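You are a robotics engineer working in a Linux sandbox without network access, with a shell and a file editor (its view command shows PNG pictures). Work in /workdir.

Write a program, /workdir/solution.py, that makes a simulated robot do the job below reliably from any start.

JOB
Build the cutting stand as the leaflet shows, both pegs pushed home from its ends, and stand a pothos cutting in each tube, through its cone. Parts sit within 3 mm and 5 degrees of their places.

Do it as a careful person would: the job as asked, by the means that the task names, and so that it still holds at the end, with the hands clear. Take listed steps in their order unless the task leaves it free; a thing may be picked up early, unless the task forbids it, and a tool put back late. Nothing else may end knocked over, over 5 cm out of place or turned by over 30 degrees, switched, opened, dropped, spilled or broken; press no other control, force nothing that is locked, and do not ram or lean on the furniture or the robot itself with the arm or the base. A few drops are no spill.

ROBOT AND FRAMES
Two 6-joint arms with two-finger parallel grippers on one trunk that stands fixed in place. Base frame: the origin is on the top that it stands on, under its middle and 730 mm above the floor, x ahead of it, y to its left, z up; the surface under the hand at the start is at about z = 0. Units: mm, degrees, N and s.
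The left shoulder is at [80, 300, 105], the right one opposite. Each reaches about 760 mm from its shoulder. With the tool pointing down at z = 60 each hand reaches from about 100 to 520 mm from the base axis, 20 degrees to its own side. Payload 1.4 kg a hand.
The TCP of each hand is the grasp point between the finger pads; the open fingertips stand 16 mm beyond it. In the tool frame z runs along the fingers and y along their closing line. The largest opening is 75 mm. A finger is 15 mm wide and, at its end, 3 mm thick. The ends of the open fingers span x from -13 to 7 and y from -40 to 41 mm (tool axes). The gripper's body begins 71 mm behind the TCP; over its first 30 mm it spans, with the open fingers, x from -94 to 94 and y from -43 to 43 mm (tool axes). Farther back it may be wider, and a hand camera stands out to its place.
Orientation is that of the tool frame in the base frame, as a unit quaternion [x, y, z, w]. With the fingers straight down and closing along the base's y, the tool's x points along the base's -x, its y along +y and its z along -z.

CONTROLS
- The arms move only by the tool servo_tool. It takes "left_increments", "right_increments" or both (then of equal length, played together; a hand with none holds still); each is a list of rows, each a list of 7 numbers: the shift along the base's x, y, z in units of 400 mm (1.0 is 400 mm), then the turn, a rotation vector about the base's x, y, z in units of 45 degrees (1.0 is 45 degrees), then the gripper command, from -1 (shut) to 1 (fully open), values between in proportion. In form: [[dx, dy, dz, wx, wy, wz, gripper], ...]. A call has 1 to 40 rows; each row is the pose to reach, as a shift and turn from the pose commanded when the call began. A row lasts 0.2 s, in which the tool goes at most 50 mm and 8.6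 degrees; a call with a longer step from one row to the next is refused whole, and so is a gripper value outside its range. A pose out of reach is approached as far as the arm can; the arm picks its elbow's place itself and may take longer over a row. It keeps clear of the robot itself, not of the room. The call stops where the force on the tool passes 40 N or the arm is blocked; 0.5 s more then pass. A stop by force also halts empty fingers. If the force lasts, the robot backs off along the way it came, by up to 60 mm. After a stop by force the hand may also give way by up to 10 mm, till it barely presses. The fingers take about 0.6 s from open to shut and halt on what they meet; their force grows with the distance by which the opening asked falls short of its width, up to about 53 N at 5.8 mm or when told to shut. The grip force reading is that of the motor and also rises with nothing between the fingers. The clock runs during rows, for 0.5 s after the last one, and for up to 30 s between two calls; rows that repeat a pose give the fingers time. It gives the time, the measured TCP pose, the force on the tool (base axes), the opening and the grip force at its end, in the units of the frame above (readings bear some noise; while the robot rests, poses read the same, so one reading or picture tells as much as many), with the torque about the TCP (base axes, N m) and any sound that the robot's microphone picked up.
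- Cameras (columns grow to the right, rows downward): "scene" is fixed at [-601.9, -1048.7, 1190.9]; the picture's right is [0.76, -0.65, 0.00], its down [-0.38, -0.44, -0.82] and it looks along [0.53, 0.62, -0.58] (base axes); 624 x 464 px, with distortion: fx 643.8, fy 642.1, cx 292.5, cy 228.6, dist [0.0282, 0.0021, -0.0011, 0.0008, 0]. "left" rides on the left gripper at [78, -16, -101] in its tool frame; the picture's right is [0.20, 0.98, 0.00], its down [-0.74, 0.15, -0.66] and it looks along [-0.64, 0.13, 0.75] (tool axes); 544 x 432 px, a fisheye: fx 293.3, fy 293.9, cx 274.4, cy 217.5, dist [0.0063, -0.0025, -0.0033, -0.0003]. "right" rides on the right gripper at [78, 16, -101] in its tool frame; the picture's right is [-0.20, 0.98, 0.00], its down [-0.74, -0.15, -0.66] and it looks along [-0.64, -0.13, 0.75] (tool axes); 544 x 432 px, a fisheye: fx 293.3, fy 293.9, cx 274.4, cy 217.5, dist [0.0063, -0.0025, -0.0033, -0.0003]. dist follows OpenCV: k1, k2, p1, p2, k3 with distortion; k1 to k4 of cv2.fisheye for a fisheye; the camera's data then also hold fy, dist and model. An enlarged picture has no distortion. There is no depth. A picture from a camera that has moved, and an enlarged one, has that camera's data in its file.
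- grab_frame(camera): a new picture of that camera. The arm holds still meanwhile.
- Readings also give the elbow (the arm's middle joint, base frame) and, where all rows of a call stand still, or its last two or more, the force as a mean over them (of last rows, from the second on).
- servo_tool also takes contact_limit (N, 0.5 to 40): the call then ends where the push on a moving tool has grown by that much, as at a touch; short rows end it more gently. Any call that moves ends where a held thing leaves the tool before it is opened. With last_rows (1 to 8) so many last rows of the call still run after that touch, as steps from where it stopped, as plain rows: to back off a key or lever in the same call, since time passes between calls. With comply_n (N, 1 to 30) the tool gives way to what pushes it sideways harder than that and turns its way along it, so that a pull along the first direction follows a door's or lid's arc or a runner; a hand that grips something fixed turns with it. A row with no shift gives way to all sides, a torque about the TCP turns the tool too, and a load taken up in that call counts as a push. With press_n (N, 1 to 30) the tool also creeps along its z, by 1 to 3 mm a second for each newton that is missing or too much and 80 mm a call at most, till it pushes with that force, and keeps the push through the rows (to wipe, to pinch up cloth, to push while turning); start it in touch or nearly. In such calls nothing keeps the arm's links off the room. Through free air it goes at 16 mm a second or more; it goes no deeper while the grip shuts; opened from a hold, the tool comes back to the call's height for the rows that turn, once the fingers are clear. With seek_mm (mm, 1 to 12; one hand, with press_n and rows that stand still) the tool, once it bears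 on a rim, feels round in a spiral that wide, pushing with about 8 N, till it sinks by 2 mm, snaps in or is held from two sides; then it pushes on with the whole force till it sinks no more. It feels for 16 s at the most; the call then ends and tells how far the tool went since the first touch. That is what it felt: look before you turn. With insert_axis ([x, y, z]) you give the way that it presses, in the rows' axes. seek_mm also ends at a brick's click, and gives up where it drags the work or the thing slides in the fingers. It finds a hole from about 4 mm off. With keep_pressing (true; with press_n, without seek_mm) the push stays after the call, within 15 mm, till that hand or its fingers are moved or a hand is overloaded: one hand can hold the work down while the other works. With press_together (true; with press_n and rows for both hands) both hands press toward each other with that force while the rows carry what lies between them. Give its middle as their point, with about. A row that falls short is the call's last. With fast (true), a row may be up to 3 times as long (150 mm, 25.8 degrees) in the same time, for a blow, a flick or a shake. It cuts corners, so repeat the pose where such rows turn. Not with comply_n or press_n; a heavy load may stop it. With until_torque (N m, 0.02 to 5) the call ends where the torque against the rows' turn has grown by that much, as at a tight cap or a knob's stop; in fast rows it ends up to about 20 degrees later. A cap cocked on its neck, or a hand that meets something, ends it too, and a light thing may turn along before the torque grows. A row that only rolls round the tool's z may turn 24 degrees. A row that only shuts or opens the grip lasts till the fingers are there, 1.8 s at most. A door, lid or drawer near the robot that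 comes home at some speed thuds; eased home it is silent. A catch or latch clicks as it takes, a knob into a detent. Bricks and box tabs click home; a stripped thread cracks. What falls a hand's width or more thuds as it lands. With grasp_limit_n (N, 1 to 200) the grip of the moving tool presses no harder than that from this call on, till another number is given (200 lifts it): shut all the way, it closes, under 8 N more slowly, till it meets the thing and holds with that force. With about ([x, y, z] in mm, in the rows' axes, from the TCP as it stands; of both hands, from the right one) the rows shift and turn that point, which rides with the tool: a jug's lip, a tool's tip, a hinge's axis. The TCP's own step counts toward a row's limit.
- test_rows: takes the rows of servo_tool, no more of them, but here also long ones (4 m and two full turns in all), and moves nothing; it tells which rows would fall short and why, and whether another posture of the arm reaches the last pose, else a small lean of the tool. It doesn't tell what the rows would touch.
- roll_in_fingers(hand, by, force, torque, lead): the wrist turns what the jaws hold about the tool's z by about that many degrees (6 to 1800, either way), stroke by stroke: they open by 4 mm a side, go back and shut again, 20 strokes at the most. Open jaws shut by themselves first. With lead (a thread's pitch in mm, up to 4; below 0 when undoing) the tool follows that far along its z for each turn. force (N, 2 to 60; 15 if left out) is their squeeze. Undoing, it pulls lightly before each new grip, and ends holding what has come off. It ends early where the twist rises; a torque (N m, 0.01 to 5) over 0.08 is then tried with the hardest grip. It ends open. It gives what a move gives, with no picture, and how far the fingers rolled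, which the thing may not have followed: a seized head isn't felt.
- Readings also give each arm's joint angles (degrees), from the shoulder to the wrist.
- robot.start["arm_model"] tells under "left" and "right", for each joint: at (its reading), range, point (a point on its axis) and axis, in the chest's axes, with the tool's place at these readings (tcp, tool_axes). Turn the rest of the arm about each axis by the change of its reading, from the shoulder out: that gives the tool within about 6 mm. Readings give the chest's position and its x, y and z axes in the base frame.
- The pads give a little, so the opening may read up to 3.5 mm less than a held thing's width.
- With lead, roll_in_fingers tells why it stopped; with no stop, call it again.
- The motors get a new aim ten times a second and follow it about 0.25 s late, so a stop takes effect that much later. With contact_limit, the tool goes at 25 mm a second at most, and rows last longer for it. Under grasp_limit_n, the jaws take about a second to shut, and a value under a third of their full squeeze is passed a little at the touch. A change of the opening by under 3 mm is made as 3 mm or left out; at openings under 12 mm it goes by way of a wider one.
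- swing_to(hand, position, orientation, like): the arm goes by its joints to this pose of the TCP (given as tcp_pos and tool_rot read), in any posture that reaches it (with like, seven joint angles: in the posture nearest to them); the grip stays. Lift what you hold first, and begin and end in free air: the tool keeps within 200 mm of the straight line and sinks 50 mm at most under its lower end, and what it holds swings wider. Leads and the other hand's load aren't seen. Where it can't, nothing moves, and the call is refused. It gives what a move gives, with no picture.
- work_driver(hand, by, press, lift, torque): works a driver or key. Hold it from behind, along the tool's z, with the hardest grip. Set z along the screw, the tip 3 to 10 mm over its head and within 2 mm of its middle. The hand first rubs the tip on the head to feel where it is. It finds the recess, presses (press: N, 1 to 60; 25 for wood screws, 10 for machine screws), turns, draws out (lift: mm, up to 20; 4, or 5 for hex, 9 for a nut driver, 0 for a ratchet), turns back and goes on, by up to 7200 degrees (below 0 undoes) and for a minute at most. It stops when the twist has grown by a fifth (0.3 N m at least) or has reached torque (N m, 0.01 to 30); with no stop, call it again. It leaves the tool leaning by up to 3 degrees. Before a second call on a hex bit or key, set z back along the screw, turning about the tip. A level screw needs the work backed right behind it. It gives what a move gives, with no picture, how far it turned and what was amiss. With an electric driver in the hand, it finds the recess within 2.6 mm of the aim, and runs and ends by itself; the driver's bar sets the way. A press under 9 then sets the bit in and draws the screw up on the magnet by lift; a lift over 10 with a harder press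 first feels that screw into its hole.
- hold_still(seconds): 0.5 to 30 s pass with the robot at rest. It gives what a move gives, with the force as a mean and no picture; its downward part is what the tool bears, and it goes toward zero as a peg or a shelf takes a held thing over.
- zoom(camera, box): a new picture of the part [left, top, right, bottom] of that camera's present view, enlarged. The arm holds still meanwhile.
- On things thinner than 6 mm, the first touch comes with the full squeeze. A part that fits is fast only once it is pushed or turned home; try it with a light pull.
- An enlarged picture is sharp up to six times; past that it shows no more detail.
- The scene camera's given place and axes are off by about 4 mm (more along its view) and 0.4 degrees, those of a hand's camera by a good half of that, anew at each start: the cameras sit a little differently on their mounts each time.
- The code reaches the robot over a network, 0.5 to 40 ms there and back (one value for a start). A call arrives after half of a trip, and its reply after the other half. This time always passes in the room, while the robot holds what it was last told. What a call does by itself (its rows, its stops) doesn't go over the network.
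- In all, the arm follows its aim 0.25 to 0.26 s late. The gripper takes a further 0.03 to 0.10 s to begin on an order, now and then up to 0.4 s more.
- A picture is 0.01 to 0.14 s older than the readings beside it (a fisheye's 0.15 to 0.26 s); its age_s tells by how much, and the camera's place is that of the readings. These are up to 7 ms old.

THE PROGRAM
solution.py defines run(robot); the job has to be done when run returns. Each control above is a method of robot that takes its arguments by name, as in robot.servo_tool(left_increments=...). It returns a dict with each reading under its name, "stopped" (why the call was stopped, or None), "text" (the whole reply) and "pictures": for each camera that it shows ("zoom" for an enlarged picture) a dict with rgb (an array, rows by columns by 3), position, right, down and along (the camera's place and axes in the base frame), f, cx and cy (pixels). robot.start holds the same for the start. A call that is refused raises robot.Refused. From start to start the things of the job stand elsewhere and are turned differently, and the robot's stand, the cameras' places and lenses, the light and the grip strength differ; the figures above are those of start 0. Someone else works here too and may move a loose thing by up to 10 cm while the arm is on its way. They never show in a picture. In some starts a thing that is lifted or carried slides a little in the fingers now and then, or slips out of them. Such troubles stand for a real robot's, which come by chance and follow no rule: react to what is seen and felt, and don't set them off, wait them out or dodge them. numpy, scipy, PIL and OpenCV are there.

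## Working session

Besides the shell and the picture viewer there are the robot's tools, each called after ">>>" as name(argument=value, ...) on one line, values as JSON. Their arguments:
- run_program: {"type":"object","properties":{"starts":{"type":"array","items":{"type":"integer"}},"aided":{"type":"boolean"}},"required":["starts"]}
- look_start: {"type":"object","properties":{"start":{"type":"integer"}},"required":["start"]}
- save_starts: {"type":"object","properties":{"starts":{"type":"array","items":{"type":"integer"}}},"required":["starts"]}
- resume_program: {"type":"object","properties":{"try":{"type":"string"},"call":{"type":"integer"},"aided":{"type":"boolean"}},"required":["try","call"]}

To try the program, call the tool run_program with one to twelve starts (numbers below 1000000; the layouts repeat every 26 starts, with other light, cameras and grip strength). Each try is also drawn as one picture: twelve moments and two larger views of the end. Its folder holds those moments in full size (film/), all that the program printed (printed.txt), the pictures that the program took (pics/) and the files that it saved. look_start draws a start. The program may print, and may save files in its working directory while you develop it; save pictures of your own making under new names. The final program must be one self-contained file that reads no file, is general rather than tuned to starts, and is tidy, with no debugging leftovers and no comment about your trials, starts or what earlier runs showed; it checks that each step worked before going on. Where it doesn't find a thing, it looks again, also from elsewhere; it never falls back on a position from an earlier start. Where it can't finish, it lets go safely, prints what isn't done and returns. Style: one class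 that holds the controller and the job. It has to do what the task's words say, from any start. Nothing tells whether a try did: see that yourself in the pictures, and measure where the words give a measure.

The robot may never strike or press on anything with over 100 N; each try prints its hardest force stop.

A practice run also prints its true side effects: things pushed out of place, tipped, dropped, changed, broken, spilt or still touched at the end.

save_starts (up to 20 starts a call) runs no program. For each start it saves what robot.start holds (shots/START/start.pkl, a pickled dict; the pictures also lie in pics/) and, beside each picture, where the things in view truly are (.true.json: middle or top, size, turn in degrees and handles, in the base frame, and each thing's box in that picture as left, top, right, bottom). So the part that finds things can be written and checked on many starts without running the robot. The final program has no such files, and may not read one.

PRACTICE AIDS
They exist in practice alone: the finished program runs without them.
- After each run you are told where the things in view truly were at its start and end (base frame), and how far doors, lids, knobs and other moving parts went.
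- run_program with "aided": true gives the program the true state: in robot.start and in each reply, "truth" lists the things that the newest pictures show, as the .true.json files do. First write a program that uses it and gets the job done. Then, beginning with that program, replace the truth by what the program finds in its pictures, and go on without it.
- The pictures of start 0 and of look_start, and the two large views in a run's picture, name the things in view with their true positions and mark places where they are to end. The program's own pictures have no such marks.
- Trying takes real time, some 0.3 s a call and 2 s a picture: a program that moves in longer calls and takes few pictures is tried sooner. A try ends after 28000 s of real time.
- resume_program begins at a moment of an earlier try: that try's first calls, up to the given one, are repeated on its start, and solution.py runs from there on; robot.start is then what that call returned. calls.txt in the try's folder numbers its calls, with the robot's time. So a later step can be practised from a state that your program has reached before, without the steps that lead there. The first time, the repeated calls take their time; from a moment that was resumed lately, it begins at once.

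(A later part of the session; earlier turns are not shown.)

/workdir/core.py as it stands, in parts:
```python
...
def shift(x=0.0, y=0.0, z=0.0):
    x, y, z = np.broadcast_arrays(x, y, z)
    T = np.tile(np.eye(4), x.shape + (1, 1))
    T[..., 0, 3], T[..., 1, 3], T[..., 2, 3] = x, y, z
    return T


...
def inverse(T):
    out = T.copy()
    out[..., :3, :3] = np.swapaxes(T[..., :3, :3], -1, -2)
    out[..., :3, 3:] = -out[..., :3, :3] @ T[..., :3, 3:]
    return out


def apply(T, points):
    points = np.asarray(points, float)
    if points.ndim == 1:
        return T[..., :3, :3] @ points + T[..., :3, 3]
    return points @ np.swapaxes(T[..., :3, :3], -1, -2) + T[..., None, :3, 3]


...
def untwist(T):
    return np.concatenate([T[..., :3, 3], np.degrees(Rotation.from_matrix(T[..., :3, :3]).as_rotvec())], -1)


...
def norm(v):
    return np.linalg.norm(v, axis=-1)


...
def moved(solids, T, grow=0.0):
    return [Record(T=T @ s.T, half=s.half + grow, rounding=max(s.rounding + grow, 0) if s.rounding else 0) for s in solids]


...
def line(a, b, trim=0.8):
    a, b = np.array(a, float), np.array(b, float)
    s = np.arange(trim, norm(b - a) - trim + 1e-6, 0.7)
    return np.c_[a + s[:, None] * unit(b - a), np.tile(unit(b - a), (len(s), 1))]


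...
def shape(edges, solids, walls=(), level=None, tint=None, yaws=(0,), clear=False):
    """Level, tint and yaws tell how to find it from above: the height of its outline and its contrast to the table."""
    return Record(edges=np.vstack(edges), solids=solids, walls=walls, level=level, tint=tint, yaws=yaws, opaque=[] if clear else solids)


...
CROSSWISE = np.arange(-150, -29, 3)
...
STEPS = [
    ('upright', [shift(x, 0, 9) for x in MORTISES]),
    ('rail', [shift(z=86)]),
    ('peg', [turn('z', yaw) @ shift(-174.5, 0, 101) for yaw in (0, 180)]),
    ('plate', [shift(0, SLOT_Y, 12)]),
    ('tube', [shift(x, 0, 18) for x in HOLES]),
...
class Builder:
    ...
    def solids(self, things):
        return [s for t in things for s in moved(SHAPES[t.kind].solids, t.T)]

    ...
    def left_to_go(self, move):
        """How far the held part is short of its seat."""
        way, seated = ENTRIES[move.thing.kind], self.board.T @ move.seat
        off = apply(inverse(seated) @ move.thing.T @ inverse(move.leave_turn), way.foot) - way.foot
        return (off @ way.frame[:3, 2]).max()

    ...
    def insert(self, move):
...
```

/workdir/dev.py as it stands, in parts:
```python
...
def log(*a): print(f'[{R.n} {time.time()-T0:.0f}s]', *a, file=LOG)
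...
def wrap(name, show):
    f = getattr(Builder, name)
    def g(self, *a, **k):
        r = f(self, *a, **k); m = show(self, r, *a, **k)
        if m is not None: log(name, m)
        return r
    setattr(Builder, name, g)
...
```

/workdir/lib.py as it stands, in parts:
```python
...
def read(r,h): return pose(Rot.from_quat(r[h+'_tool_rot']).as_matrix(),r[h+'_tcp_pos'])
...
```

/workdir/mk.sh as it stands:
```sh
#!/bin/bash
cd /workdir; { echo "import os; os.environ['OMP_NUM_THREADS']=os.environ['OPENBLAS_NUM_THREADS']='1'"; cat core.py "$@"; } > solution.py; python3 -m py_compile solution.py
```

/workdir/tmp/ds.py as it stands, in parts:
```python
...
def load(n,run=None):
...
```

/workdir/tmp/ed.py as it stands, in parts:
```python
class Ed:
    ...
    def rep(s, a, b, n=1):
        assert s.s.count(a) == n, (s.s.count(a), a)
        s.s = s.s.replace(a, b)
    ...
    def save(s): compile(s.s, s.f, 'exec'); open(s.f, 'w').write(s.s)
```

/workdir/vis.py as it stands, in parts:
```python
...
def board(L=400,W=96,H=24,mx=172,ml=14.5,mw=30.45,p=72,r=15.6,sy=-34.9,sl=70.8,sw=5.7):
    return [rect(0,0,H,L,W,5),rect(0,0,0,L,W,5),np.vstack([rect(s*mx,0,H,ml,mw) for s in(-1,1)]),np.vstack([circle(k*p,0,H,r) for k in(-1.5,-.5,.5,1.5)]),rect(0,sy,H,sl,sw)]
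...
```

```bash
cd /workdir; cat dev.py dev_b.py dev_x.py; cat sheet.py; cat tmp/pl.py
```

```text
import pickle, time, glob, re, traceback
np.set_printoptions(precision=1, suppress=True, linewidth=200)
LOG = open('log.txt', 'w', buffering=1); T0 = time.time()
START = int(re.search(r'start(\d+)', os.getcwd()).group(1)) if 'start' in os.getcwd() else -1
def log(*a): print(f'[{R.n} {time.time()-T0:.0f}s]', *a, file=LOG)
class Spy:
    def __init__(s, r): s.r, s.n, s.start, s.Refused, s.t = r, 0, r.start, r.Refused, r.start['time_s']
    def __getattr__(s, k):
        def f(**kw):
            rep = getattr(s.r, k)(**kw); s.n += 1; s.t = rep.get('time_s', s.t)
            if rep.get('stopped') or 'press_n' in kw or 'sound' in rep: log('REPLY', k, {a: v for a, v in kw.items() if 'incr' not in a}, rep.get('stopped'), [l for l in rep['text'].split('\n') if not re.match(r'(left|right|chest|time_s)', l)])
            return rep
        return f
def checkpoint(b, tag):
    b.take_reply(b.robot.hold_still(seconds=0.5))
    pickle.dump((R.n, {k: v for k, v in b.__dict__.items() if k != 'robot'}), open(f'/workdir/state/{START}_{R.t:.1f}.pkl', 'wb'))
    log('CHECKPOINT', tag, 'call', R.n, f'{START}_{R.t:.1f}')
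def fmt(T): return f'({T[0,3]:.1f},{T[1,3]:.1f},{T[2,3]:.1f} yaw {yaw_of(T):.1f} tilt {np.degrees(np.arccos(min(1,T[2,2]))):.1f})'
PIC = [0]
def save(view, items, tag):
    im = np.ascontiguousarray((view.image // 64).astype(np.uint8))
    for form, T, bl in items:
        if form is SHAPES['cutting']: cv2.polylines(im, [pixels(view, apply(inverse(view.C) @ T, CUTTING_OUTLINE)).astype(np.int32)], False, (255, 0, 0), 1); continue
        for p in visible_edges(view, form, T, bl, 7)[1]: cv2.circle(im, (int(p[0]*16+.5), int(p[1]*16+.5)), 12, (255, 0, 0), -1, cv2.LINE_AA, 4)
    u = view.C[2, :2]; im = np.ascontiguousarray(np.rot90(im, int(np.round(np.arctan2(u[0], -u[1]) / np.pi * 2)) % 4))
    PIC[0] += 1; cv2.putText(im, f'{PIC[0]} c{R.n} {tag}', (4, 20), 0, .7, (255, 255, 0), 2)
    cv2.imwrite(f'v{PIC[0]:03d}_{tag.split()[0]}.jpg', im[..., ::-1])
_locate = locate
def locate(views, form, T, doubt, spread, blockers=(), *a, **k):
    r = _locate(views, form, T, doubt, spread, blockers, *a, **k)
    name = next((k for k, v in SHAPES.items() if v is form), 'stand')
    if len(views) < 6: save(views[0], [(form, r.T, blockers)], f'{name} {r.share:.2f}')
    log('locate', name, len(views), f'pic {PIC[0]} share {r.share:.2f} n {r.count}', 'moved', untwist(inverse(T) @ r.T), fmt(r.T))
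    return r
_held = locate_held
def locate_held(view, form, tool, grip, doubt, blockers):
    r = _held(view, form, tool, grip, doubt, blockers); save(view, [(form, tool @ r.T, blockers)], f'held {r.share:.2f}')
    log('held', f'pic {PIC[0]} share {r.share:.2f} n {r.count}', 'slid', untwist(r.T @ inverse(grip)))
    return r
def wrap(name, show):
    f = getattr(Builder, name)
    def g(self, *a, **k):
        r = f(self, *a, **k); m = show(self, r, *a, **k)
        if m is not None: log(name, m)
        return r
    setattr(Builder, name, g)
wrap('settle', lambda b, r, h, T, tolerance=.7, points=((0, 0, 0),), **k: f'{r} {(apply(b.tool(h), points) - apply(T, points)).ravel()} rot {untwist(b.tool(h) @ inverse(T))[3:]}')
wrap('left_to_go', lambda b, r, m: f'{r:.1f} {untwist(inverse(b.board.T @ m.seat @ m.leave_turn) @ m.thing.T)} F {b.reply[m.hand + "_contact_force"]} w {b.arms[m.hand].opening}')
for name in ('take', 'set_down', 'mount'): wrap(name, lambda b, r, m: f'=== {m.thing.kind}{m.thing.serial} {r}')
wrap('find_lost', lambda b, r, t, *a: f'=== {t.kind}{t.serial} {fmt(t.T)}')
_take = Builder.take
def take(self, m): checkpoint(self, f'take {m.thing.kind}{m.thing.serial} ' + desc(self, m)); return _take(self, m)
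Builder.take = take
_fc = fit_cutting
def fit_cutting(views, maps, T, pivot, spread, rng, lying=False):
    r = _fc(views, maps, T, pivot, spread, rng, lying)
    if len(views) < 8:
        for v in views[-1:] if len(views) != 4 else views: save(v, [(SHAPES['cutting'], r[0], [])], f'cutting {r[1]:.2f}')
        log('fit_cutting', len(views), f'pic {PIC[0]} score {r[1]:.2f}', untwist(inverse(pivot) @ r[0] @ inverse(T) @ pivot), fmt(r[0]))
    return r
wrap('set_fingers', lambda b, r, h, o, **k: f'{h} {o} -> {b.arms[h].opening} force {b.reply[h + "_finger_force"]}')
wrap('go', lambda b, r, h, a: None if r else f'FAILED {h} {a}')
def desc(b, m):
    if m is None: return 'NONE'
    G = m.grip; T = m.thing.T @ m.take_turn @ G
    return f"{fmt(m.thing.T)} {m.hand} cost {m.cost:.1f} {'seat' if m.seat is not None else 'RELAY ' + fmt(m.place)} tcp {G[:3,3].round()} lean {np.degrees(np.arccos(-G[2,2])):.0f} a {b.solve(m.hand,T).round()} in {m.way_in.round(1)} out {m.way_out.round(1)}"
for name in ('plan', 'plan_aside'): wrap(name, lambda b, r, t, *a, **k: None if r else f'{t.kind}{t.serial} {fmt(t.T)} NONE')
def chart(b, views):
    c = overhead(views, 8, TABLE, [])
    im = np.clip(np.exp(c[..., :1] + c[..., 1:2] * np.array([.5, 0, -.5]) + c[..., 2:3] * np.array([-.3, .7, -.3])) * 1.6, 0, 255).astype(np.uint8)
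    for t in b.things:
        for s in moved(SHAPES[t.kind].solids, t.T):
            cv2.polylines(im, [cv2.convexHull(((corners([s])[:, :2] - TABLE[0]) / CELL)[:, ::-1].astype(np.int32))], True, (255, 0, 0), 1)
    cv2.imwrite('map.png', im[::-1, ::-1, ::-1])
def begin(robot):
    global R
    R = Spy(robot)
    if robot.start['time_s'] < 1: return Builder(R)
    else:
        b = Builder.__new__(Builder); b.robot = R
        f = min(glob.glob(f'/workdir/state/{START}_*.pkl'), key=lambda f: abs(float(f[:-4].split('_')[-1]) - R.t))
        R.n, d = pickle.load(open(f, 'rb')); b.__dict__.update(d); log('resumed', f, R.t)
    return b
def do_survey(b):
    if b.board: return
    V = []; sc = b.scan
    def scan(*a): v = sc(*a); V.extend(v); log('scan', len(v), [k for k in INVENTORY if b.missing(k)]); return v
    b.scan = scan; b.survey(); del b.scan
    chart(b, V)
    for t in b.things: log(t.serial, t.kind, fmt(t.T))
    log('missing', [k for k in INVENTORY if b.missing(k)], 'cpu', time.process_time())
    checkpoint(b, 'survey')
def run(robot):
    b = begin(robot)
    try:
        do_survey(b)
        b.build()
        log('DONE')
    except Exception: log(traceback.format_exc()); print('crash', traceback.format_exc().splitlines()[-1])
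def run(robot):
    b = begin(robot)
    try:
        kind, seats = next((k, s) for k, s in STEPS if b.free_seats(k, s))
        m = next(filter(None, b.options(kind, b.free_seats(kind, seats)))); h = m.hand; hover = ENTRIES[kind].depth + 12
        assert b.take(m)
        feel = b.feel_in; N = [0]
        def trial(m, err):
            err = b.rng.uniform(-1.5, 1.5, 2); r = feel(m, err); N[0] += 1; log('RESULT', r, err); return r and N[0] >= 10
        b.feel_in = trial
        for _ in range(3):
            if b.insert(m): break
        b.let_go(h, m.part.opening, m.way_out)
        P = apply(b.board.T @ STEPS[0][1][1], grid((-20, 20), (-30, 30), (5, 110)))
        for v in b.close_views(h, P, 2, [], steep=12): save(v, [], 'side')
    except Exception: log(traceback.format_exc()); print('crash')
import sys,glob,cv2,numpy as np
d=sorted(glob.glob(f'/workdir/runs/*{sys.argv[1]}'))[-1];size=int(sys.argv[2]);F=[]
for a in sys.argv[3:]:
    r=[int(x) for x in a.split('-')]
    for n in range(r[0],r[-1]+1): F+=glob.glob(f'{d}/v{n:03d}_*.jpg')
I=[cv2.resize(cv2.imread(f),(size,size),interpolation=cv2.INTER_AREA) for f in F];c=min(len(I),1650//size)
while len(I)%c: I.append(I[0]*0)
cv2.imwrite('/workdir/tmp/o.png',np.vstack([np.hstack(I[i:i+c]) for i in range(0,len(I),c)]))
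import time
from ds import *
def state(f):
    b=Builder.__new__(Builder);b.__dict__.update(pickle.load(open(glob.glob(f'/workdir/state/{f}*.pkl')[0],'rb'))[1]);return b
def desc(b,m):
    if m is None: return 'NONE'
    P=PARTS[m.thing.kind];G=m.grip;T=m.thing.T@m.take_turn@G
    return f"{m.hand} cost {m.cost:.1f} {'seat' if m.seat is not None else 'RELAY '+str(m.place[:2,3].round())} tcp {G[:3,3].round()} lean {np.degrees(np.arccos(-G[2,2])):.0f} a {b.solve(m.hand,T).round()} in {m.way_in.round(1)} out {m.way_out.round(1)}"
if __name__=='__main__':
  for f in sys.argv[1:]:
    b=state(f+'_');print('start',f)
    for kind,seats in STEPS:
        for seat in seats:
            t0=time.time();L=[t for t in b.things if t.kind==kind and t.seat is None]
            if not L: continue
            t=L[0];m=b.plan(t,seat);print(kind,t.T[:3,3].round(),desc(b,m),f'{time.time()-t0:.1f}s')
            t.T=b.board.T@seat;t.seat=seat;t.host=b.board
```

View /workdir/start0/pics/000_scene.png

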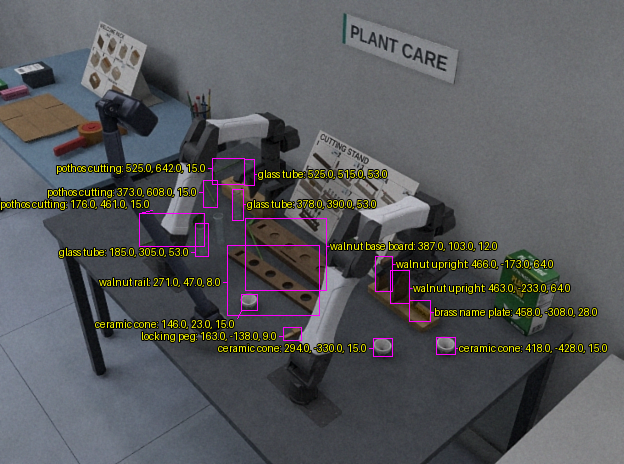

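```bash
cd /workdir; ls runs | tail -12; ls state; python3 -c "
import json
for t in json.load(open('shots/9/pics/000_scene.true.json'))['things'] if isinstance(json.load(open('shots/9/pics/000_scene.true.json')),dict) else json.load(open('shots/9/pics/000_scene.true.json')): print({k:v for k,v in t.items() if k!='box'})"; cat tmp/ds.py | head -40
```

```text
013_start9
014_start9
015_start9
016_start0
016_start13
016_start16
016_start9
017_start0
017_start9
018_start9
019_start9
020_start9
0_1027.3.pkl
0_1081.4.pkl
0_1147.5.pkl
0_1201.4.pkl
0_1239.0.pkl
0_1296.1.pkl
0_1362.2.pkl
0_1427.8.pkl
0_1502.0.pkl
0_347.5.pkl
0_376.0.pkl
0_464.4.pkl
0_621.1.pkl
0_680.9.pkl
0_738.4.pkl
0_799.0.pkl
0_849.5.pkl
0_891.2.pkl
0_960.5.pkl
13_420.4.pkl
13_421.7.pkl
13_535.6.pkl
13_801.4.pkl
16_334.5.pkl
16_335.8.pkl
16_459.3.pkl
16_567.2.pkl
9_327.1.pkl
9_328.4.pkl
9_329.6.pkl
9_470.2.pkl
9_577.3.pkl
{'name': 'walnut base board', 'centre': [408.0, -60.0, 12.0], 'size': [400.0, 96.0, 24.0], 'yaw': -97.0, 'tilt': 0, 'foot_top_z': [0.0, 24.0]}
{'name': 'walnut rail', 'centre': [288.0, -50.0, 8.0], 'size': [400.0, 54.0, 15.0], 'yaw': -90.0, 'tilt': 0, 'foot_top_z': [0.0, 15.0]}
{'name': 'walnut upright', 'centre': [515.0, -362.0, 64.0], 'size': [14.0, 54.0, 113.0], 'yaw': -87.0, 'tilt': 0, 'foot_top_z': [7.0, 120.0]}
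{'name': 'locking peg', 'centre': [499.0, 471.0, 9.0], 'size': [46.0, 16.0, 17.0], 'yaw': 76.0, 'tilt': 0, 'foot_top_z': [0.0, 17.0]}
{'name': 'walnut upright', 'centre': [518.0, -422.0, 64.0], 'size': [14.0, 54.0, 113.0], 'yaw': -87.0, 'tilt': 0, 'foot_top_z': [7.0, 120.0]}
{'name': 'locking peg', 'centre': [452.0, -335.0, 9.0], 'size': [46.0, 16.0, 17.0], 'yaw': -79.0, 'tilt': 0, 'foot_top_z': [0.0, 17.0]}
{'name': 'brass name plate', 'centre': [521.0, -497.0, 28.0], 'size': [70.0, 5.0, 32.0], 'yaw': -87.0, 'tilt': 0, 'foot_top_z': [12.0, 44.0]}
{'name': 'glass tube', 'centre': [412.0, 221.0, 53.0], 'size': [30.0, 30.0, 105.0], 'yaw': -107.0, 'tilt': 0, 'foot_top_z': [0.0, 105.0]}
{'name': 'ceramic cone', 'centre': [181.0, -79.0, 15.0], 'size': [44.0, 44.0, 30.0], 'yaw': -18.0, 'tilt': 0, 'foot_top_z': [0.0, 30.0]}
{'name': 'pothos cutting', 'centre': [637.0, 229.0, 4.0], 'size': [46.0, 60.0, 229.0], 'yaw': 169.0, 'tilt': 79, 'foot_top_z': [-54.0, 61.0]}
{'name': 'glass tube', 'centre': [346.0, 220.0, 53.0], 'size': [30.0, 30.0, 105.0], 'yaw': -169.0, 'tilt': 0, 'foot_top_z': [0.0, 105.0]}
{'name': 'ceramic cone', 'centre': [414.0, -537.0, 15.0], 'size': [44.0, 44.0, 30.0], 'yaw': -18.0, 'tilt': 0, 'foot_top_z': [0.0, 30.0]}
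{'name': 'pothos cutting', 'centre': [625.0, 362.0, 15.0], 'size': [46.0, 60.0, 229.0], 'yaw': 99.0, 'tilt': 85, 'foot_top_z': [-20.0, 51.0]}
{'name': 'glass tube', 'centre': [428.0, 341.0, 53.0], 'size': [30.0, 30.0, 105.0], 'yaw': 176.0, 'tilt': 0, 'foot_top_z': [0.0, 105.0]}
{'name': 'ceramic cone', 'centre': [155.0, -224.0, 15.0], 'size': [44.0, 44.0, 30.0], 'yaw': 55.0, 'tilt': 0, 'foot_top_z': [0.0, 30.0]}
{'name': 'pothos cutting', 'centre': [324.0, 290.0, 15.0], 'size': [46.0, 60.0, 229.0], 'yaw': 139.0, 'tilt': 85, 'foot_top_z': [-20.0, 51.0]}
import sys,pickle,cv2,numpy as np,glob
sys.path.insert(0,'/workdir')
from core import *
np.set_printoptions(precision=2,suppress=True,linewidth=170)
def load(n,run=None):
    f=sorted(glob.glob(f'/workdir/runs/{run or "*"}_start{n}/data.pkl'))[-1]
    d=pickle.load(open(f,'rb'));V=[]
    for t,v in d['views']:
        rgb=cv2.imdecode(v['rgb'],1)
        w=make_view(dict(rgb=rgb,f=v['f'],cx=v['centre'][0],cy=v['centre'][1]),v['C'],v['blockers']);w.tag=t;w.rgb=rgb;V.append(w)
    d['views']=V
    t=[t for t in d['truth'] if 'board' in t['name']][0]
    d['fix']=d['board']@inverse(flat(*t['centre'][:2],t['yaw']))
    for t in d['truth']: t['T']=d['fix']@flat(*t['centre'][:2],t['yaw'])
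    return d
def sheet(ims,cols=6,size=320,name='/workdir/tmp/o.png'):
    ims=[cv2.resize(i,(size,size),interpolation=cv2.INTER_AREA) for i in ims]
    while len(ims)%cols: ims.append(ims[0]*0)
    cv2.imwrite(name,np.vstack([np.hstack(ims[i:i+cols]) for i in range(0,len(ims),cols)])[...,::-1])
def upright(v):
    "picture turned so that up is up"
    u=v.C[2,:2];k=int(np.round(np.arctan2(u[0],-u[1])/np.pi*2))%4
    return np.ascontiguousarray(np.rot90(v.rgb,k))
def draw(v,form,T,blockers=(),col=(255,0,0),im=None,gap=5):
    im=v.rgb.copy() if im is None else im
    for p in visible_edges(v,form,T,blockers,gap)[1]: cv2.circle(im,(int(p[0]*16+.5),int(p[1]*16+.5)),10,col,-1,cv2.LINE_AA,4)
    return im
def rect(v,T,ur,vr,s=6,g=10):
    "plane z=0 of T; u right, v up"
    u=np.arange(ur[0],ur[1],1/s);w=np.arange(vr[1],vr[0],-1/s)
    P=np.stack(list(np.meshgrid(u,w))+[np.zeros((len(w),len(u)))],-1)
    im=sample(v.rgb,pixels(v,apply(inverse(v.C)@T,P))).copy()
    im=(255*(im/255.)**0.7).astype(np.uint8)
    if g:
        o=im.copy()
        for x in np.arange(np.ceil(ur[0]/g)*g,ur[1],g):
            o[:,int((x-ur[0])*s+.5)]=(0,255,255);cv2.putText(im,str(int(x)),(int((x-ur[0])*s)+2,12),0,.4,(255,255,0))
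        for y in np.arange(np.floor(vr[1]/g)*g,vr[0],-g):
            o[min(int((vr[1]-y)*s+.5),len(o)-1)]=(0,255,255);cv2.putText(im,str(int(y)),(2,int((vr[1]-y)*s)-2),0,.4,(255,255,0))
        im=cv2.addWeighted(im,.7,o,.3,0)
```

```bash
cd /workdir; python3 - <<'E'
s=open('dev.py').read()
s=s.replace("b.__dict__.update(d); log('resumed', f, R.t)","""b.__dict__.update(d); log('resumed', f, R.t)
        for t in b.things:
            if t.seat is not None:
                s = min(dict(STEPS)[t.kind], key=lambda s: abs(s - t.seat).sum()); t.T = shift(z=s[2, 3] - t.seat[2, 3]) @ t.T; t.seat = s""")
open('dev.py','w').write(s)
E
./mk.sh dev.py dev_b.py; grep -E "CHECKPOINT" runs/016_start9/log.txt runs/016_start13/log.txt | cut -c1-260
```

```text
runs/016_start9/log.txt:[177 285s] CHECKPOINT survey call 177 9_327.1
runs/016_start9/log.txt:[178 286s] CHECKPOINT take upright8 (516.7,-420.3,5.8 yaw -87.4 tilt 0.1) right cost 3.3 seat tcp [ 0.  0. 66.] lean 50 a [-19.  16. 111.   6. -17. -15.] in [-0.8 -0.   0.6] out [0. 0. 1.] call 178 9_328.4
runs/016_start9/log.txt:[231 452s] CHECKPOINT take upright7 (514.0,-360.4,5.8 yaw -87.4 tilt 0.1) right cost 3.6 seat tcp [ 0.  0. 66.] lean 60 a [-11.  10. 127. -15. -12.  -7.] in [0. 0. 1.] out [-0.9  0.1  0.5] call 231 9_470.2
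runs/016_start9/log.txt:[272 579s] CHECKPOINT take rail5 (287.1,-48.4,-0.4 yaw -90.0 tilt 0.1) right cost 4.9 seat tcp [-5.  0. 19.] lean 24 a [ 44.  10. 119.  34. -17. -44.] in [0. 0. 1.] out [-0.  -0.4  0.9] call 272 9_577.3
runs/016_start13/log.txt:[214 375s] CHECKPOINT survey call 214 13_420.4
runs/016_start13/log.txt:[215 376s] CHECKPOINT take upright21 (452.6,-349.2,6.4 yaw -88.0 tilt 0.1) right cost 3.3 seat tcp [ 0.  0. 84.] lean 30 a [ -8.  11. 104.  37.  -5.  -9.] in [-0.5 -0.   0.9] out [0. 0. 1.] call 215 13_421.7
runs/016_start13/log.txt:[257 511s] CHECKPOINT take upright20 (450.5,-289.2,6.5 yaw -88.0 tilt 0.1) right cost 3.6 seat tcp [ 0.  0. 66.] lean 60 a [  1.  -5. 142. -17.  -1.  -0.] in [0. 0. 1.] out [-0.9 -0.   0.5] call 257 13_535.6
runs/016_start13/log.txt:[351 850s] CHECKPOINT take rail5 (242.4,-28.8,0.2 yaw -94.0 tilt 0.1) right cost 4.7 seat tcp [-6.  0. 18.] lean 30 a [ 51.   2. 129.  23. -17. -31.] in [0. 0. 1.] out [ 0.  -0.5  0.9] call 351 13_801.4
```

>>> resume_program(try="016_start9", call=272)

```text
start 9: the program ran to its end; ended at 836 s after 101 calls; force stops 0; side effects: pc key1 is still touched; picture: runs/021_start9/film.png
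truly, at the start (base frame, mm): walnut base board middle [408.0, -60.0, 12.0], turned -97.0 degrees; walnut rail middle [288.0, -50.0, 8.0], turned -90.0 degrees; walnut upright middle [515.0, -362.0, 64.0], turned -87.0 degrees; locking peg middle [499.0, 471.0, 9.0], turned 76.0 degrees; walnut upright middle [518.0, -422.0, 64.0], turned -87.0 degrees; locking peg middle [452.0, -335.0, 9.0], turned -79.0 degrees; brass name plate middle [521.0, -497.0, 28.0], turned -87.0 degrees; glass tube middle [412.0, 221.0, 53.0], turned -107.0 degrees; ceramic cone middle [181.0, -79.0, 15.0], turned -18.0 degrees; pothos cutting middle [637.0, 229.0, 4.0], turned 169.0 degrees; glass tube middle [346.0, 220.0, 53.0], turned -169.0 degrees; ceramic cone middle [414.0, -537.0, 15.0], turned -18.0 degrees; pothos cutting middle [625.0, 362.0, 15.0], turned 99.0 degrees; glass tube middle [428.0, 341.0, 53.0], turned 176.0 degrees; ceramic cone middle [155.0, -224.0, 15.0], turned 55.0 degrees; pothos cutting middle [324.0, 290.0, 15.0], turned 139.0 degrees
truly, at the end (base frame, mm): walnut base board middle [408.0, -60.0, 12.0], turned -96.0 degrees; walnut rail middle [406.0, -67.0, 66.0], turned -96.0 degrees; walnut upright middle [426.0, 105.0, 66.0], turned -96.0 degrees; locking peg middle [499.0, 471.0, 9.0], turned 76.0 degrees; walnut upright middle [305.0, -328.0, 7.0], turned -40.0 degrees; locking peg middle [383.0, -272.0, 123.0], turned -96.0 degrees; brass name plate middle [521.0, -497.0, 28.0], turned -87.0 degrees; glass tube middle [412.0, 221.0, 53.0], turned -107.0 degrees; ceramic cone middle [181.0, -79.0, 15.0], turned -18.0 degrees; pothos cutting middle [637.0, 229.0, 4.0], turned 169.0 degrees; glass tube middle [346.0, 220.0, 53.0], turned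 -169.0 degrees; ceramic cone middle [414.0, -537.0, 15.0], turned -18.0 degrees; pothos cutting middle [625.0, 362.0, 15.0], turned 99.0 degrees; glass tube middle [428.0, 341.0, 53.0], turned 176.0 degrees; ceramic cone middle [155.0, -224.0, 15.0], turned 55.0 degrees; pothos cutting middle [324.0, 290.0, 15.0], turned 138.0 degrees
crash RuntimeError: the peg does not go into its seat
```

```bash
cd /workdir; cut -c1-250 runs/021_start9/log.txt
```

```text
[272 295s] resumed /workdir/state/9_577.3.pkl 576.7
[273 297s] CHECKPOINT take rail5 (287.1,-48.4,-0.4 yaw -90.0 tilt 0.1) right cost 4.9 seat tcp [-5.  0. 19.] lean 24 a [ 44.  10. 119.  34. -17. -44.] in [0. 0. 1.] out [-0.  -0.4  0.9] call 273 9_578.2
[274 298s] set_fingers right 75 -> 74.9 force 0.1
[276 304s] settle False [ 0.9  0.2 -1.4] rot [-0.5  0.4 -0.1]
[277 305s] locate rail 1 pic 1 share 0.92 n 333 moved [ 0.2 -0.4  0.6  0.   0.1 -0.3] (286.7,-48.6,0.3 yaw -90.3 tilt 0.1)
[279 308s] settle True [-0.4 -0.4  0.7] rot [-0.1  0.  -0.1]
[282 314s] settle True [-0.   0.4 -0.1] rot [-0.2 -0.1 -0. ]
[283 315s] set_fingers right 0 -> 53.5 force 50.9
[285 318s] held pic 2 share 0.91 n 309 slid [-0.6  0.1 -0.1  0.   0.1 -0.2]
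[285 318s] take === rail5 True
[287 323s] settle False [-3.4 -2.  -4.9] rot [-0.8  1.1 -0.1]
[288 324s] held pic 3 share 0.84 n 285 slid [-0.1  0.   0.2  0.1 -0.1 -0. ]
[289 325s] locate stand 1 pic 4 share 0.99 n 131 moved [ 1.4 -0.9 -0.  -0.  -0.   0.3] (406.2,-60.5,1.4 yaw -96.4 tilt 0.1)
[293 339s] settle False [-0.9 -1.2  0.6 -1.  -1.2  0.3] rot [ 0.1  0.1 -0. ]
[294 345s] left_to_go 24.0 [-1.6  0.8 21.4  2.2  0.9 -0.3] F [2.3, 0.9, -0.1] w 53.5
[295 348s] left_to_go 24.0 [-3.4  1.2 21.1  1.   0.9 -0.4] F [-1.3, 0.3, -2.6] w 53.5
[296 351s] left_to_go 15.5 [-0.  -0.8 15.5  0.  -0.  -0.2] F [1.0, 0.1, -0.2] w 53.5
[296 351s] left_to_go 15.5 [-0.  -0.8 15.5  0.  -0.  -0.2] F [1.0, 0.1, -0.2] w 53.5
[296 351s] left_to_go 15.5 [-0.  -0.8 15.5  0.  -0.  -0.2] F [1.0, 0.1, -0.2] w 53.5
[297 352s] held pic 5 share 0.89 n 311 slid [ 0.9  0.   0.5 -0.1 -5.8 -0.1]
[297 352s] left_to_go 32.8 [ 1.7 -0.3 15.3  0.1 -5.8 -0. ] F [1.0, 0.1, -0.2] w 53.5
[297 352s] left_to_go 32.8 [ 1.7 -0.3 15.3  0.1 -5.8 -0. ] F [1.0, 0.1, -0.2] w 53.5
[300 361s] settle False [-0.8  0.7  2. ] rot [ 0.1 -0.1  0.1]
[301 362s] held pic 6 share 0.84 n 282 slid [-0.1  0.1 -0.   0.2  0.1  0.2]
[302 363s] locate stand 1 pic 7 share 1.00 n 121 moved [-0.4  0.1 -0.1 -0.  -0.   0. ] (406.3,-60.2,1.3 yaw -96.4 tilt 0.1)
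[306 375s] settle True [0.  0.5 1.1 0.5 0.4 0.3] rot [ 0.1 -0.   0.1]
[307 381s] left_to_go 23.8 [-0.6 -0.5 20.9  2.2  1.  -0.4] F [3.0, 0.5, 0.3] w 53.5
[308 384s] left_to_go 23.7 [-3.2  1.1 20.5  1.   1.  -0.2] F [-1.0, -0.4, -2.7] w 53.5
[309 387s] left_to_go 16.2 [ 0.4  0.7 15.7  0.2 -0.2  0.1] F [1.5, 1.4, -0.6] w 53.5
[309 387s] left_to_go 16.2 [ 0.4  0.7 15.7  0.2 -0.2  0.1] F [1.5, 1.4, -0.6] w 53.5
[309 387s] left_to_go 16.2 [ 0.4  0.7 15.7  0.2 -0.2  0.1] F [1.5, 1.4, -0.6] w 53.5
[310 388s] held pic 8 share 0.87 n 291 slid [ 1.1 -0.1  0.6 -0.1 -6.4 -0.1]
[310 388s] left_to_go 35.1 [ 1.5  0.4 15.4  0.3 -6.6  0.2] F [1.5, 1.4, -0.6] w 53.5
[310 388s] left_to_go 35.1 [ 1.5  0.4 15.4  0.3 -6.6  0.2] F [1.5, 1.4, -0.6] w 53.5
[313 396s] settle True [-0.3 -0.  -0.1] rot [-0.1  0.2  0.1]
[314 396s] held pic 9 share 0.79 n 256 slid [-0.1  0.1 -0.  -0.   0.1  0.2]
[315 397s] locate stand 1 pic 10 share 0.94 n 117 moved [-0.   0.8 -0.1  0.  -0.  -0.1] (407.1,-60.2,1.3 yaw -96.5 tilt 0.1)
[319 411s] settle False [ 9.2  9.8 10.3  9.6 10.1 -4. ] rot [ 2.  -3.8 -0. ]
[320 418s] left_to_go 25.5 [-0.2  0.9 22.5  1.7  1.  -0.2] F [2.0, 1.0, 0.2] w 53.5
[321 422s] left_to_go 24.2 [-0.8  1.1 21.8  1.   0.8 -0.1] F [-0.9, 0.0, -2.5] w 53.5
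[322 426s] left_to_go 16.4 [ 1.   0.5 16.  -0.1  0.2 -0.1] F [1.9, 0.5, -1.8] w 53.5
[322 426s] left_to_go 16.4 [ 1.   0.5 16.  -0.1  0.2 -0.1] F [1.9, 0.5, -1.8] w 53.5
[322 426s] left_to_go 16.4 [ 1.   0.5 16.  -0.1  0.2 -0.1] F [1.9, 0.5, -1.8] w 53.5
[323 427s] held pic 11 share 0.94 n 289 slid [ 0.1 -0.1 -0.1 -0.1 -0.8 -0.1]
[323 427s] left_to_go 17.9 [ 2.   1.1 16.1 -0.1 -0.6  0.1] F [1.9, 0.5, -1.8] w 53.5
[324 431s] left_to_go 2.8 [ 1.3 -0.1  2.3 -0.2 -0.2 -0. ] F [0.8, 0.6, -0.5] w 53.5
[324 431s] left_to_go 2.8 [ 1.3 -0.1  2.3 -0.2 -0.2 -0. ] F [0.8, 0.6, -0.5] w 53.5
[325 436s] left_to_go -5.6 [ 1.5  2.2 -6.2  0.7  0.2 -0.1] F [0.1, -0.3, -1.5] w 53.5
[325 436s] left_to_go -5.6 [ 1.5  2.2 -6.2  0.7  0.2 -0.1] F [0.1, -0.3, -1.5] w 53.5
[326 437s] held pic 12 share 0.95 n 284 slid [ 0.3 -0.   0.2 -0.  -2.   0. ]
[326 437s] left_to_go -0.7 [ 2.   2.2 -6.3  0.7 -1.9 -0.1] F [0.1, -0.3, -1.5] w 53.5
[328 440s] set_fingers right 75 -> 74.6 force 0.1
[330 444s] settle False [1.1 0.8 6.2] rot [ 0.4 -1.  -0.2]
[331 445s] locate stand 1 pic 13 share 0.95 n 229 moved [-1.7 -1.  -0.3  0.1 -0.   0.1] (406.3,-58.5,1.0 yaw -96.4 tilt 0.1)
[332 446s] locate rail 1 pic 14 share 0.59 n 207 moved [-1.  -1.4 -1.7  3.4  0.   0.8] (406.4,-58.8,79.9 yaw 84.2 tilt 4.5)
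[332 446s] mount === rail5 True
[332 446s] plan peg14 (450.7,-334.2,-0.2 yaw 101.8 tilt 0.0) NONE
[332 446s] plan peg15 (497.8,471.5,0.1 yaw -104.3 tilt 0.0) NONE
[332 446s] plan peg14 (450.7,-334.2,-0.2 yaw 101.8 tilt 0.0) NONE
[332 446s] plan peg15 (497.8,471.5,0.1 yaw -104.3 tilt 0.0) NONE
[333 449s] CHECKPOINT take peg14 (450.7,-334.2,-0.2 yaw 101.8 tilt 0.0) right cost 13.3 RELAY (240.9,-144.2,0.0 yaw -134.0 tilt 0.0) tcp [-8. -0. 20.] lean 28 a [-1. 27. 96. 51. 27. 76.] in [0. 0. 1.] out [0. 0. 1.] call 333 9_727.0
[334 450s] set_fingers right 32 -> 32.0 force 0.0
[336 457s] settle False [-2.   0.6  2.7] rot [-0.2  0.5 -0.1]
[337 458s] locate peg 1 pic 15 share 0.62 n 148 moved [-0.6 -0.3  1.1 -0.1  0.1 -0.9] (451.0,-334.7,1.0 yaw 101.0 tilt 0.1)
[341 467s] settle False [ 0.2 -0.1  1.3] rot [-0.2  0.  -0.2]
[344 473s] settle False [-0.7 -0.7 -2.7] rot [0. 0. 0.]
[345 475s] set_fingers right 0 -> 15.2 force 51.1
[347 478s] held pic 16 share 0.69 n 124 slid [-0.7  0.   1.  -0.6 -0.6  0.4]
[347 478s] take === peg14 True
[349 487s] held pic 17 share 0.73 n 137 slid [ 0.9  0.3 -1.   0.7  0.1 -0.4]
[351 493s] settle True [-0.4 -1.3  0.2] rot [-0.   0.2  0. ]
[354 497s] set_fingers right 32 -> 32.0 force 0.1
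[355 499s] set_down === peg14 True
[356 499s] CHECKPOINT take peg14 (241.5,-144.3,0.6 yaw -134.0 tilt 0.1) right cost 6.1 seat tcp [-16.   0.  18.] lean 14 a [ 42.  24. 105.  65.   1.  -4.] in [0. 0. 1.] out [0. 0. 1.] call 356 9_789.5
[357 500s] set_fingers right 32 -> 32.0 force 0.0
[359 504s] settle False [1.1 0.6 0.4] rot [ 0.2 -0.   0.1]
[360 504s] locate peg 1 pic 18 share 0.51 n 115 moved [ 0.9  0.1  0.5 -0.   0.   0.1] (241.0,-145.1,1.1 yaw -133.9 tilt 0.1)
[362 507s] settle True [-0.5 -1.   0. ] rot [-0.1  0.1 -0. ]
[365 512s] settle True [0.6 0.  0.5] rot [-0.  -0.2 -0.1]
[366 513s] set_fingers right 0 -> 15.2 force 51.2
[368 516s] held pic 19 share 0.84 n 154 slid [ 0.3  0.2 -0.2 -0.5 -1.6 -0.1]
[368 516s] take === peg14 True
[371 536s] settle True [-0.2 -0.3 -0.8] rot [0.  0.2 0. ]
[372 537s] held pic 20 share 0.73 n 134 slid [ 0.1 -0.  -0.1 -0.2 -0.6 -0.4]
[373 538s] locate stand 1 pic 21 share 0.46 n 192 moved [ 4.8  0.5 -0.5 -0.1  0.2 -0.1] (406.3,-63.3,0.5 yaw -96.5 tilt 0.2)
[373 538s] Traceback (most recent call last):
  File "solution.py", line 1835, in run
    b.build()
    ~~~~~~~^^
  File "solution.py", line 1732, in build
    self.step(kind, seats)
    ~~~~~~~~~^^^^^^^^^^^^^
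  File "solution.py", line 1726, in step
    if not (self.take(move) and (self.set_down(move) if move.seat is None else self.mount(move))):
                                                                               ~~~~~~~~~~^^^^^^
  File "solution.py", line 1778, in g
    r = f(self, *a, **k); m = show(self, r, *a, **k)
  File "solution.py", line 1674, in mount
    raise RuntimeError(f'the {thing.kind} does not go into its seat')
RuntimeError: the peg does not go into its seat
```

View /workdir/runs/021_start9/film.png

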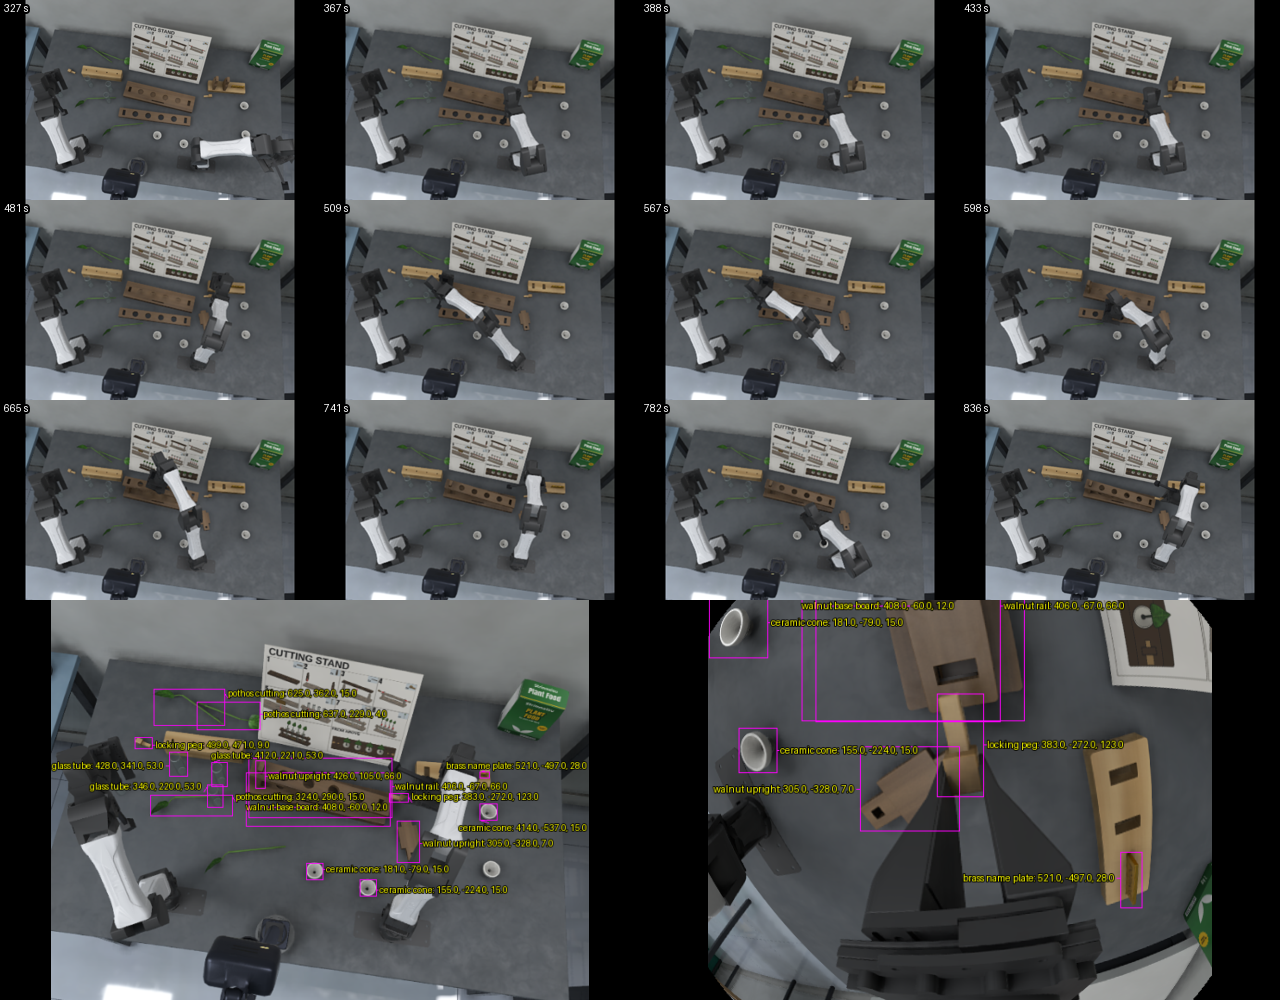

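```bash
cd /workdir; cat tmp/ed.py; python3 - <<'E'
import sys; sys.path.insert(0,'/workdir/tmp')
from ed import Ed
e=Ed()
e.rep("# A shape has sharp edges (points with tangents), round walls (z0, r0, z1, r1) and solids.","# A shape has sharp edges (points with tangents), round walls (a pose, and z0, r0, z1, r1 along its axis) and solids.")
e.rep("""    return Record(edges=np.vstack(edges), solids=solids, walls=walls, level=level, tint=tint, yaws=yaws, opaque=[] if clear else solids)
""","""    return Record(edges=np.vstack(edges), solids=solids, walls=[(np.eye(4), wall) for wall in walls],
                  level=level, tint=tint, yaws=yaws, opaque=[] if clear else solids)


def moved_edges(edges, T):
    return np.c_[apply(T, edges[:, :3]), edges[:, 3:] @ T[:3, :3].T]
""")
e.rep("""    out = shape([np.c_[apply(T, form.edges[:, :3]), form.edges[:, 3:] @ T[:3, :3].T] for form, T in members],
                [s for form, T in members for s in moved(form.solids, T)], yaws=CROSSWISE)
""","""    out = shape([moved_edges(form.edges, T) for form, T in members], [s for form, T in members for s in moved(form.solids, T)], yaws=CROSSWISE)
    out.walls = [(T @ W, wall) for form, T in members for W, wall in form.walls]
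""")
e.rep("""    for z0, r0, z1, r1 in form.walls:
        cosine = (r0 + (r1 - r0) * (eye[2] - z0) / (z1 - z0)) / max(norm(eye[:2]), 1e-6)
        if abs(cosine) < 0.95:
            for a in np.arctan2(eye[1], eye[0]) + np.arccos(cosine) * np.array([-1, 1]):
                out.append(line((r0 * np.cos(a), r0 * np.sin(a), z0), (r1 * np.cos(a), r1 * np.sin(a), z1)))
""","""    for W, (z0, r0, z1, r1) in form.walls:
        x, y, z = apply(inverse(W), eye)
        cosine = (r0 + (r1 - r0) * (z - z0) / (z1 - z0)) / max(np.hypot(x, y), 1e-6)
        if abs(cosine) < 0.95:
            for a in np.arctan2(y, x) + np.arccos(cosine) * np.array([-1, 1]):
                out.append(moved_edges(line((r0 * np.cos(a), r0 * np.sin(a), z0), (r1 * np.cos(a), r1 * np.sin(a), z1)), W))
""")
e.rep("""        arm.spring = np.zeros(6) if self.reply['stopped'] else aims[-1] - arm.read
        return""","""        arm.spring = np.zeros(6) if self.reply['stopped'] else aims[-1] - arm.read
        if arm.held and 'left the tool' in str(self.reply['stopped']):
            raise RuntimeError(f'the {arm.held.kind} slipped out of the hand')
        return""")
e.rep("        self.left_to_go(move)\n        self.wiggle","        self.wiggle")
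e.save()
E
python3 - <<'E'
s=open('/workdir/dev.py').read()
s=s.replace("""wrap('left_to_go', lambda b, r, m: f'{r:.1f} {untwist(inverse(b.board.T @ m.seat @ m.leave_turn) @ m.thing.T)} F {b.reply[m.hand + "_contact_force"]} w {b.arms[m.hand].opening}')""",
"""LAST = [None]
def once(m):
    if m != LAST[0]: LAST[0] = m; return m
wrap('left_to_go', lambda b, r, m: once(f'{r:.1f} {untwist(inverse(b.board.T @ m.seat) @ m.thing.T @ inverse(m.leave_turn))} F {b.reply[m.hand + "_contact_force"]} w {b.arms[m.hand].opening}'))""")
s=s.replace("if rep.get('stopped') or 'press_n' in kw or 'sound' in rep: log('REPLY', k,","if rep.get('stopped') or 'press_n' in kw or 'sound' in rep: log('REPLY', k, 'tcp', rep.get('left_tcp_pos'), rep.get('right_tcp_pos'),")
open('/workdir/dev.py','w').write(s)
E
rm state/*; ./mk.sh dev.py dev_b.py
```

```text
class Ed:
    def __init__(s, f='/workdir/core.py'): s.f = f; s.s = open(f).read()
    def rep(s, a, b, n=1):
        assert s.s.count(a) == n, (s.s.count(a), a)
        s.s = s.s.replace(a, b)
    def cut(s, a, b, new):
        assert s.s.count(a) == 1, (s.s.count(a), a)
        i = s.s.index(a); j = s.s.index(b, i + 1) if b else len(s.s)
        s.s = s.s[:i] + new + s.s[j:]
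    def save(s): compile(s.s, s.f, 'exec'); open(s.f, 'w').write(s.s)
```

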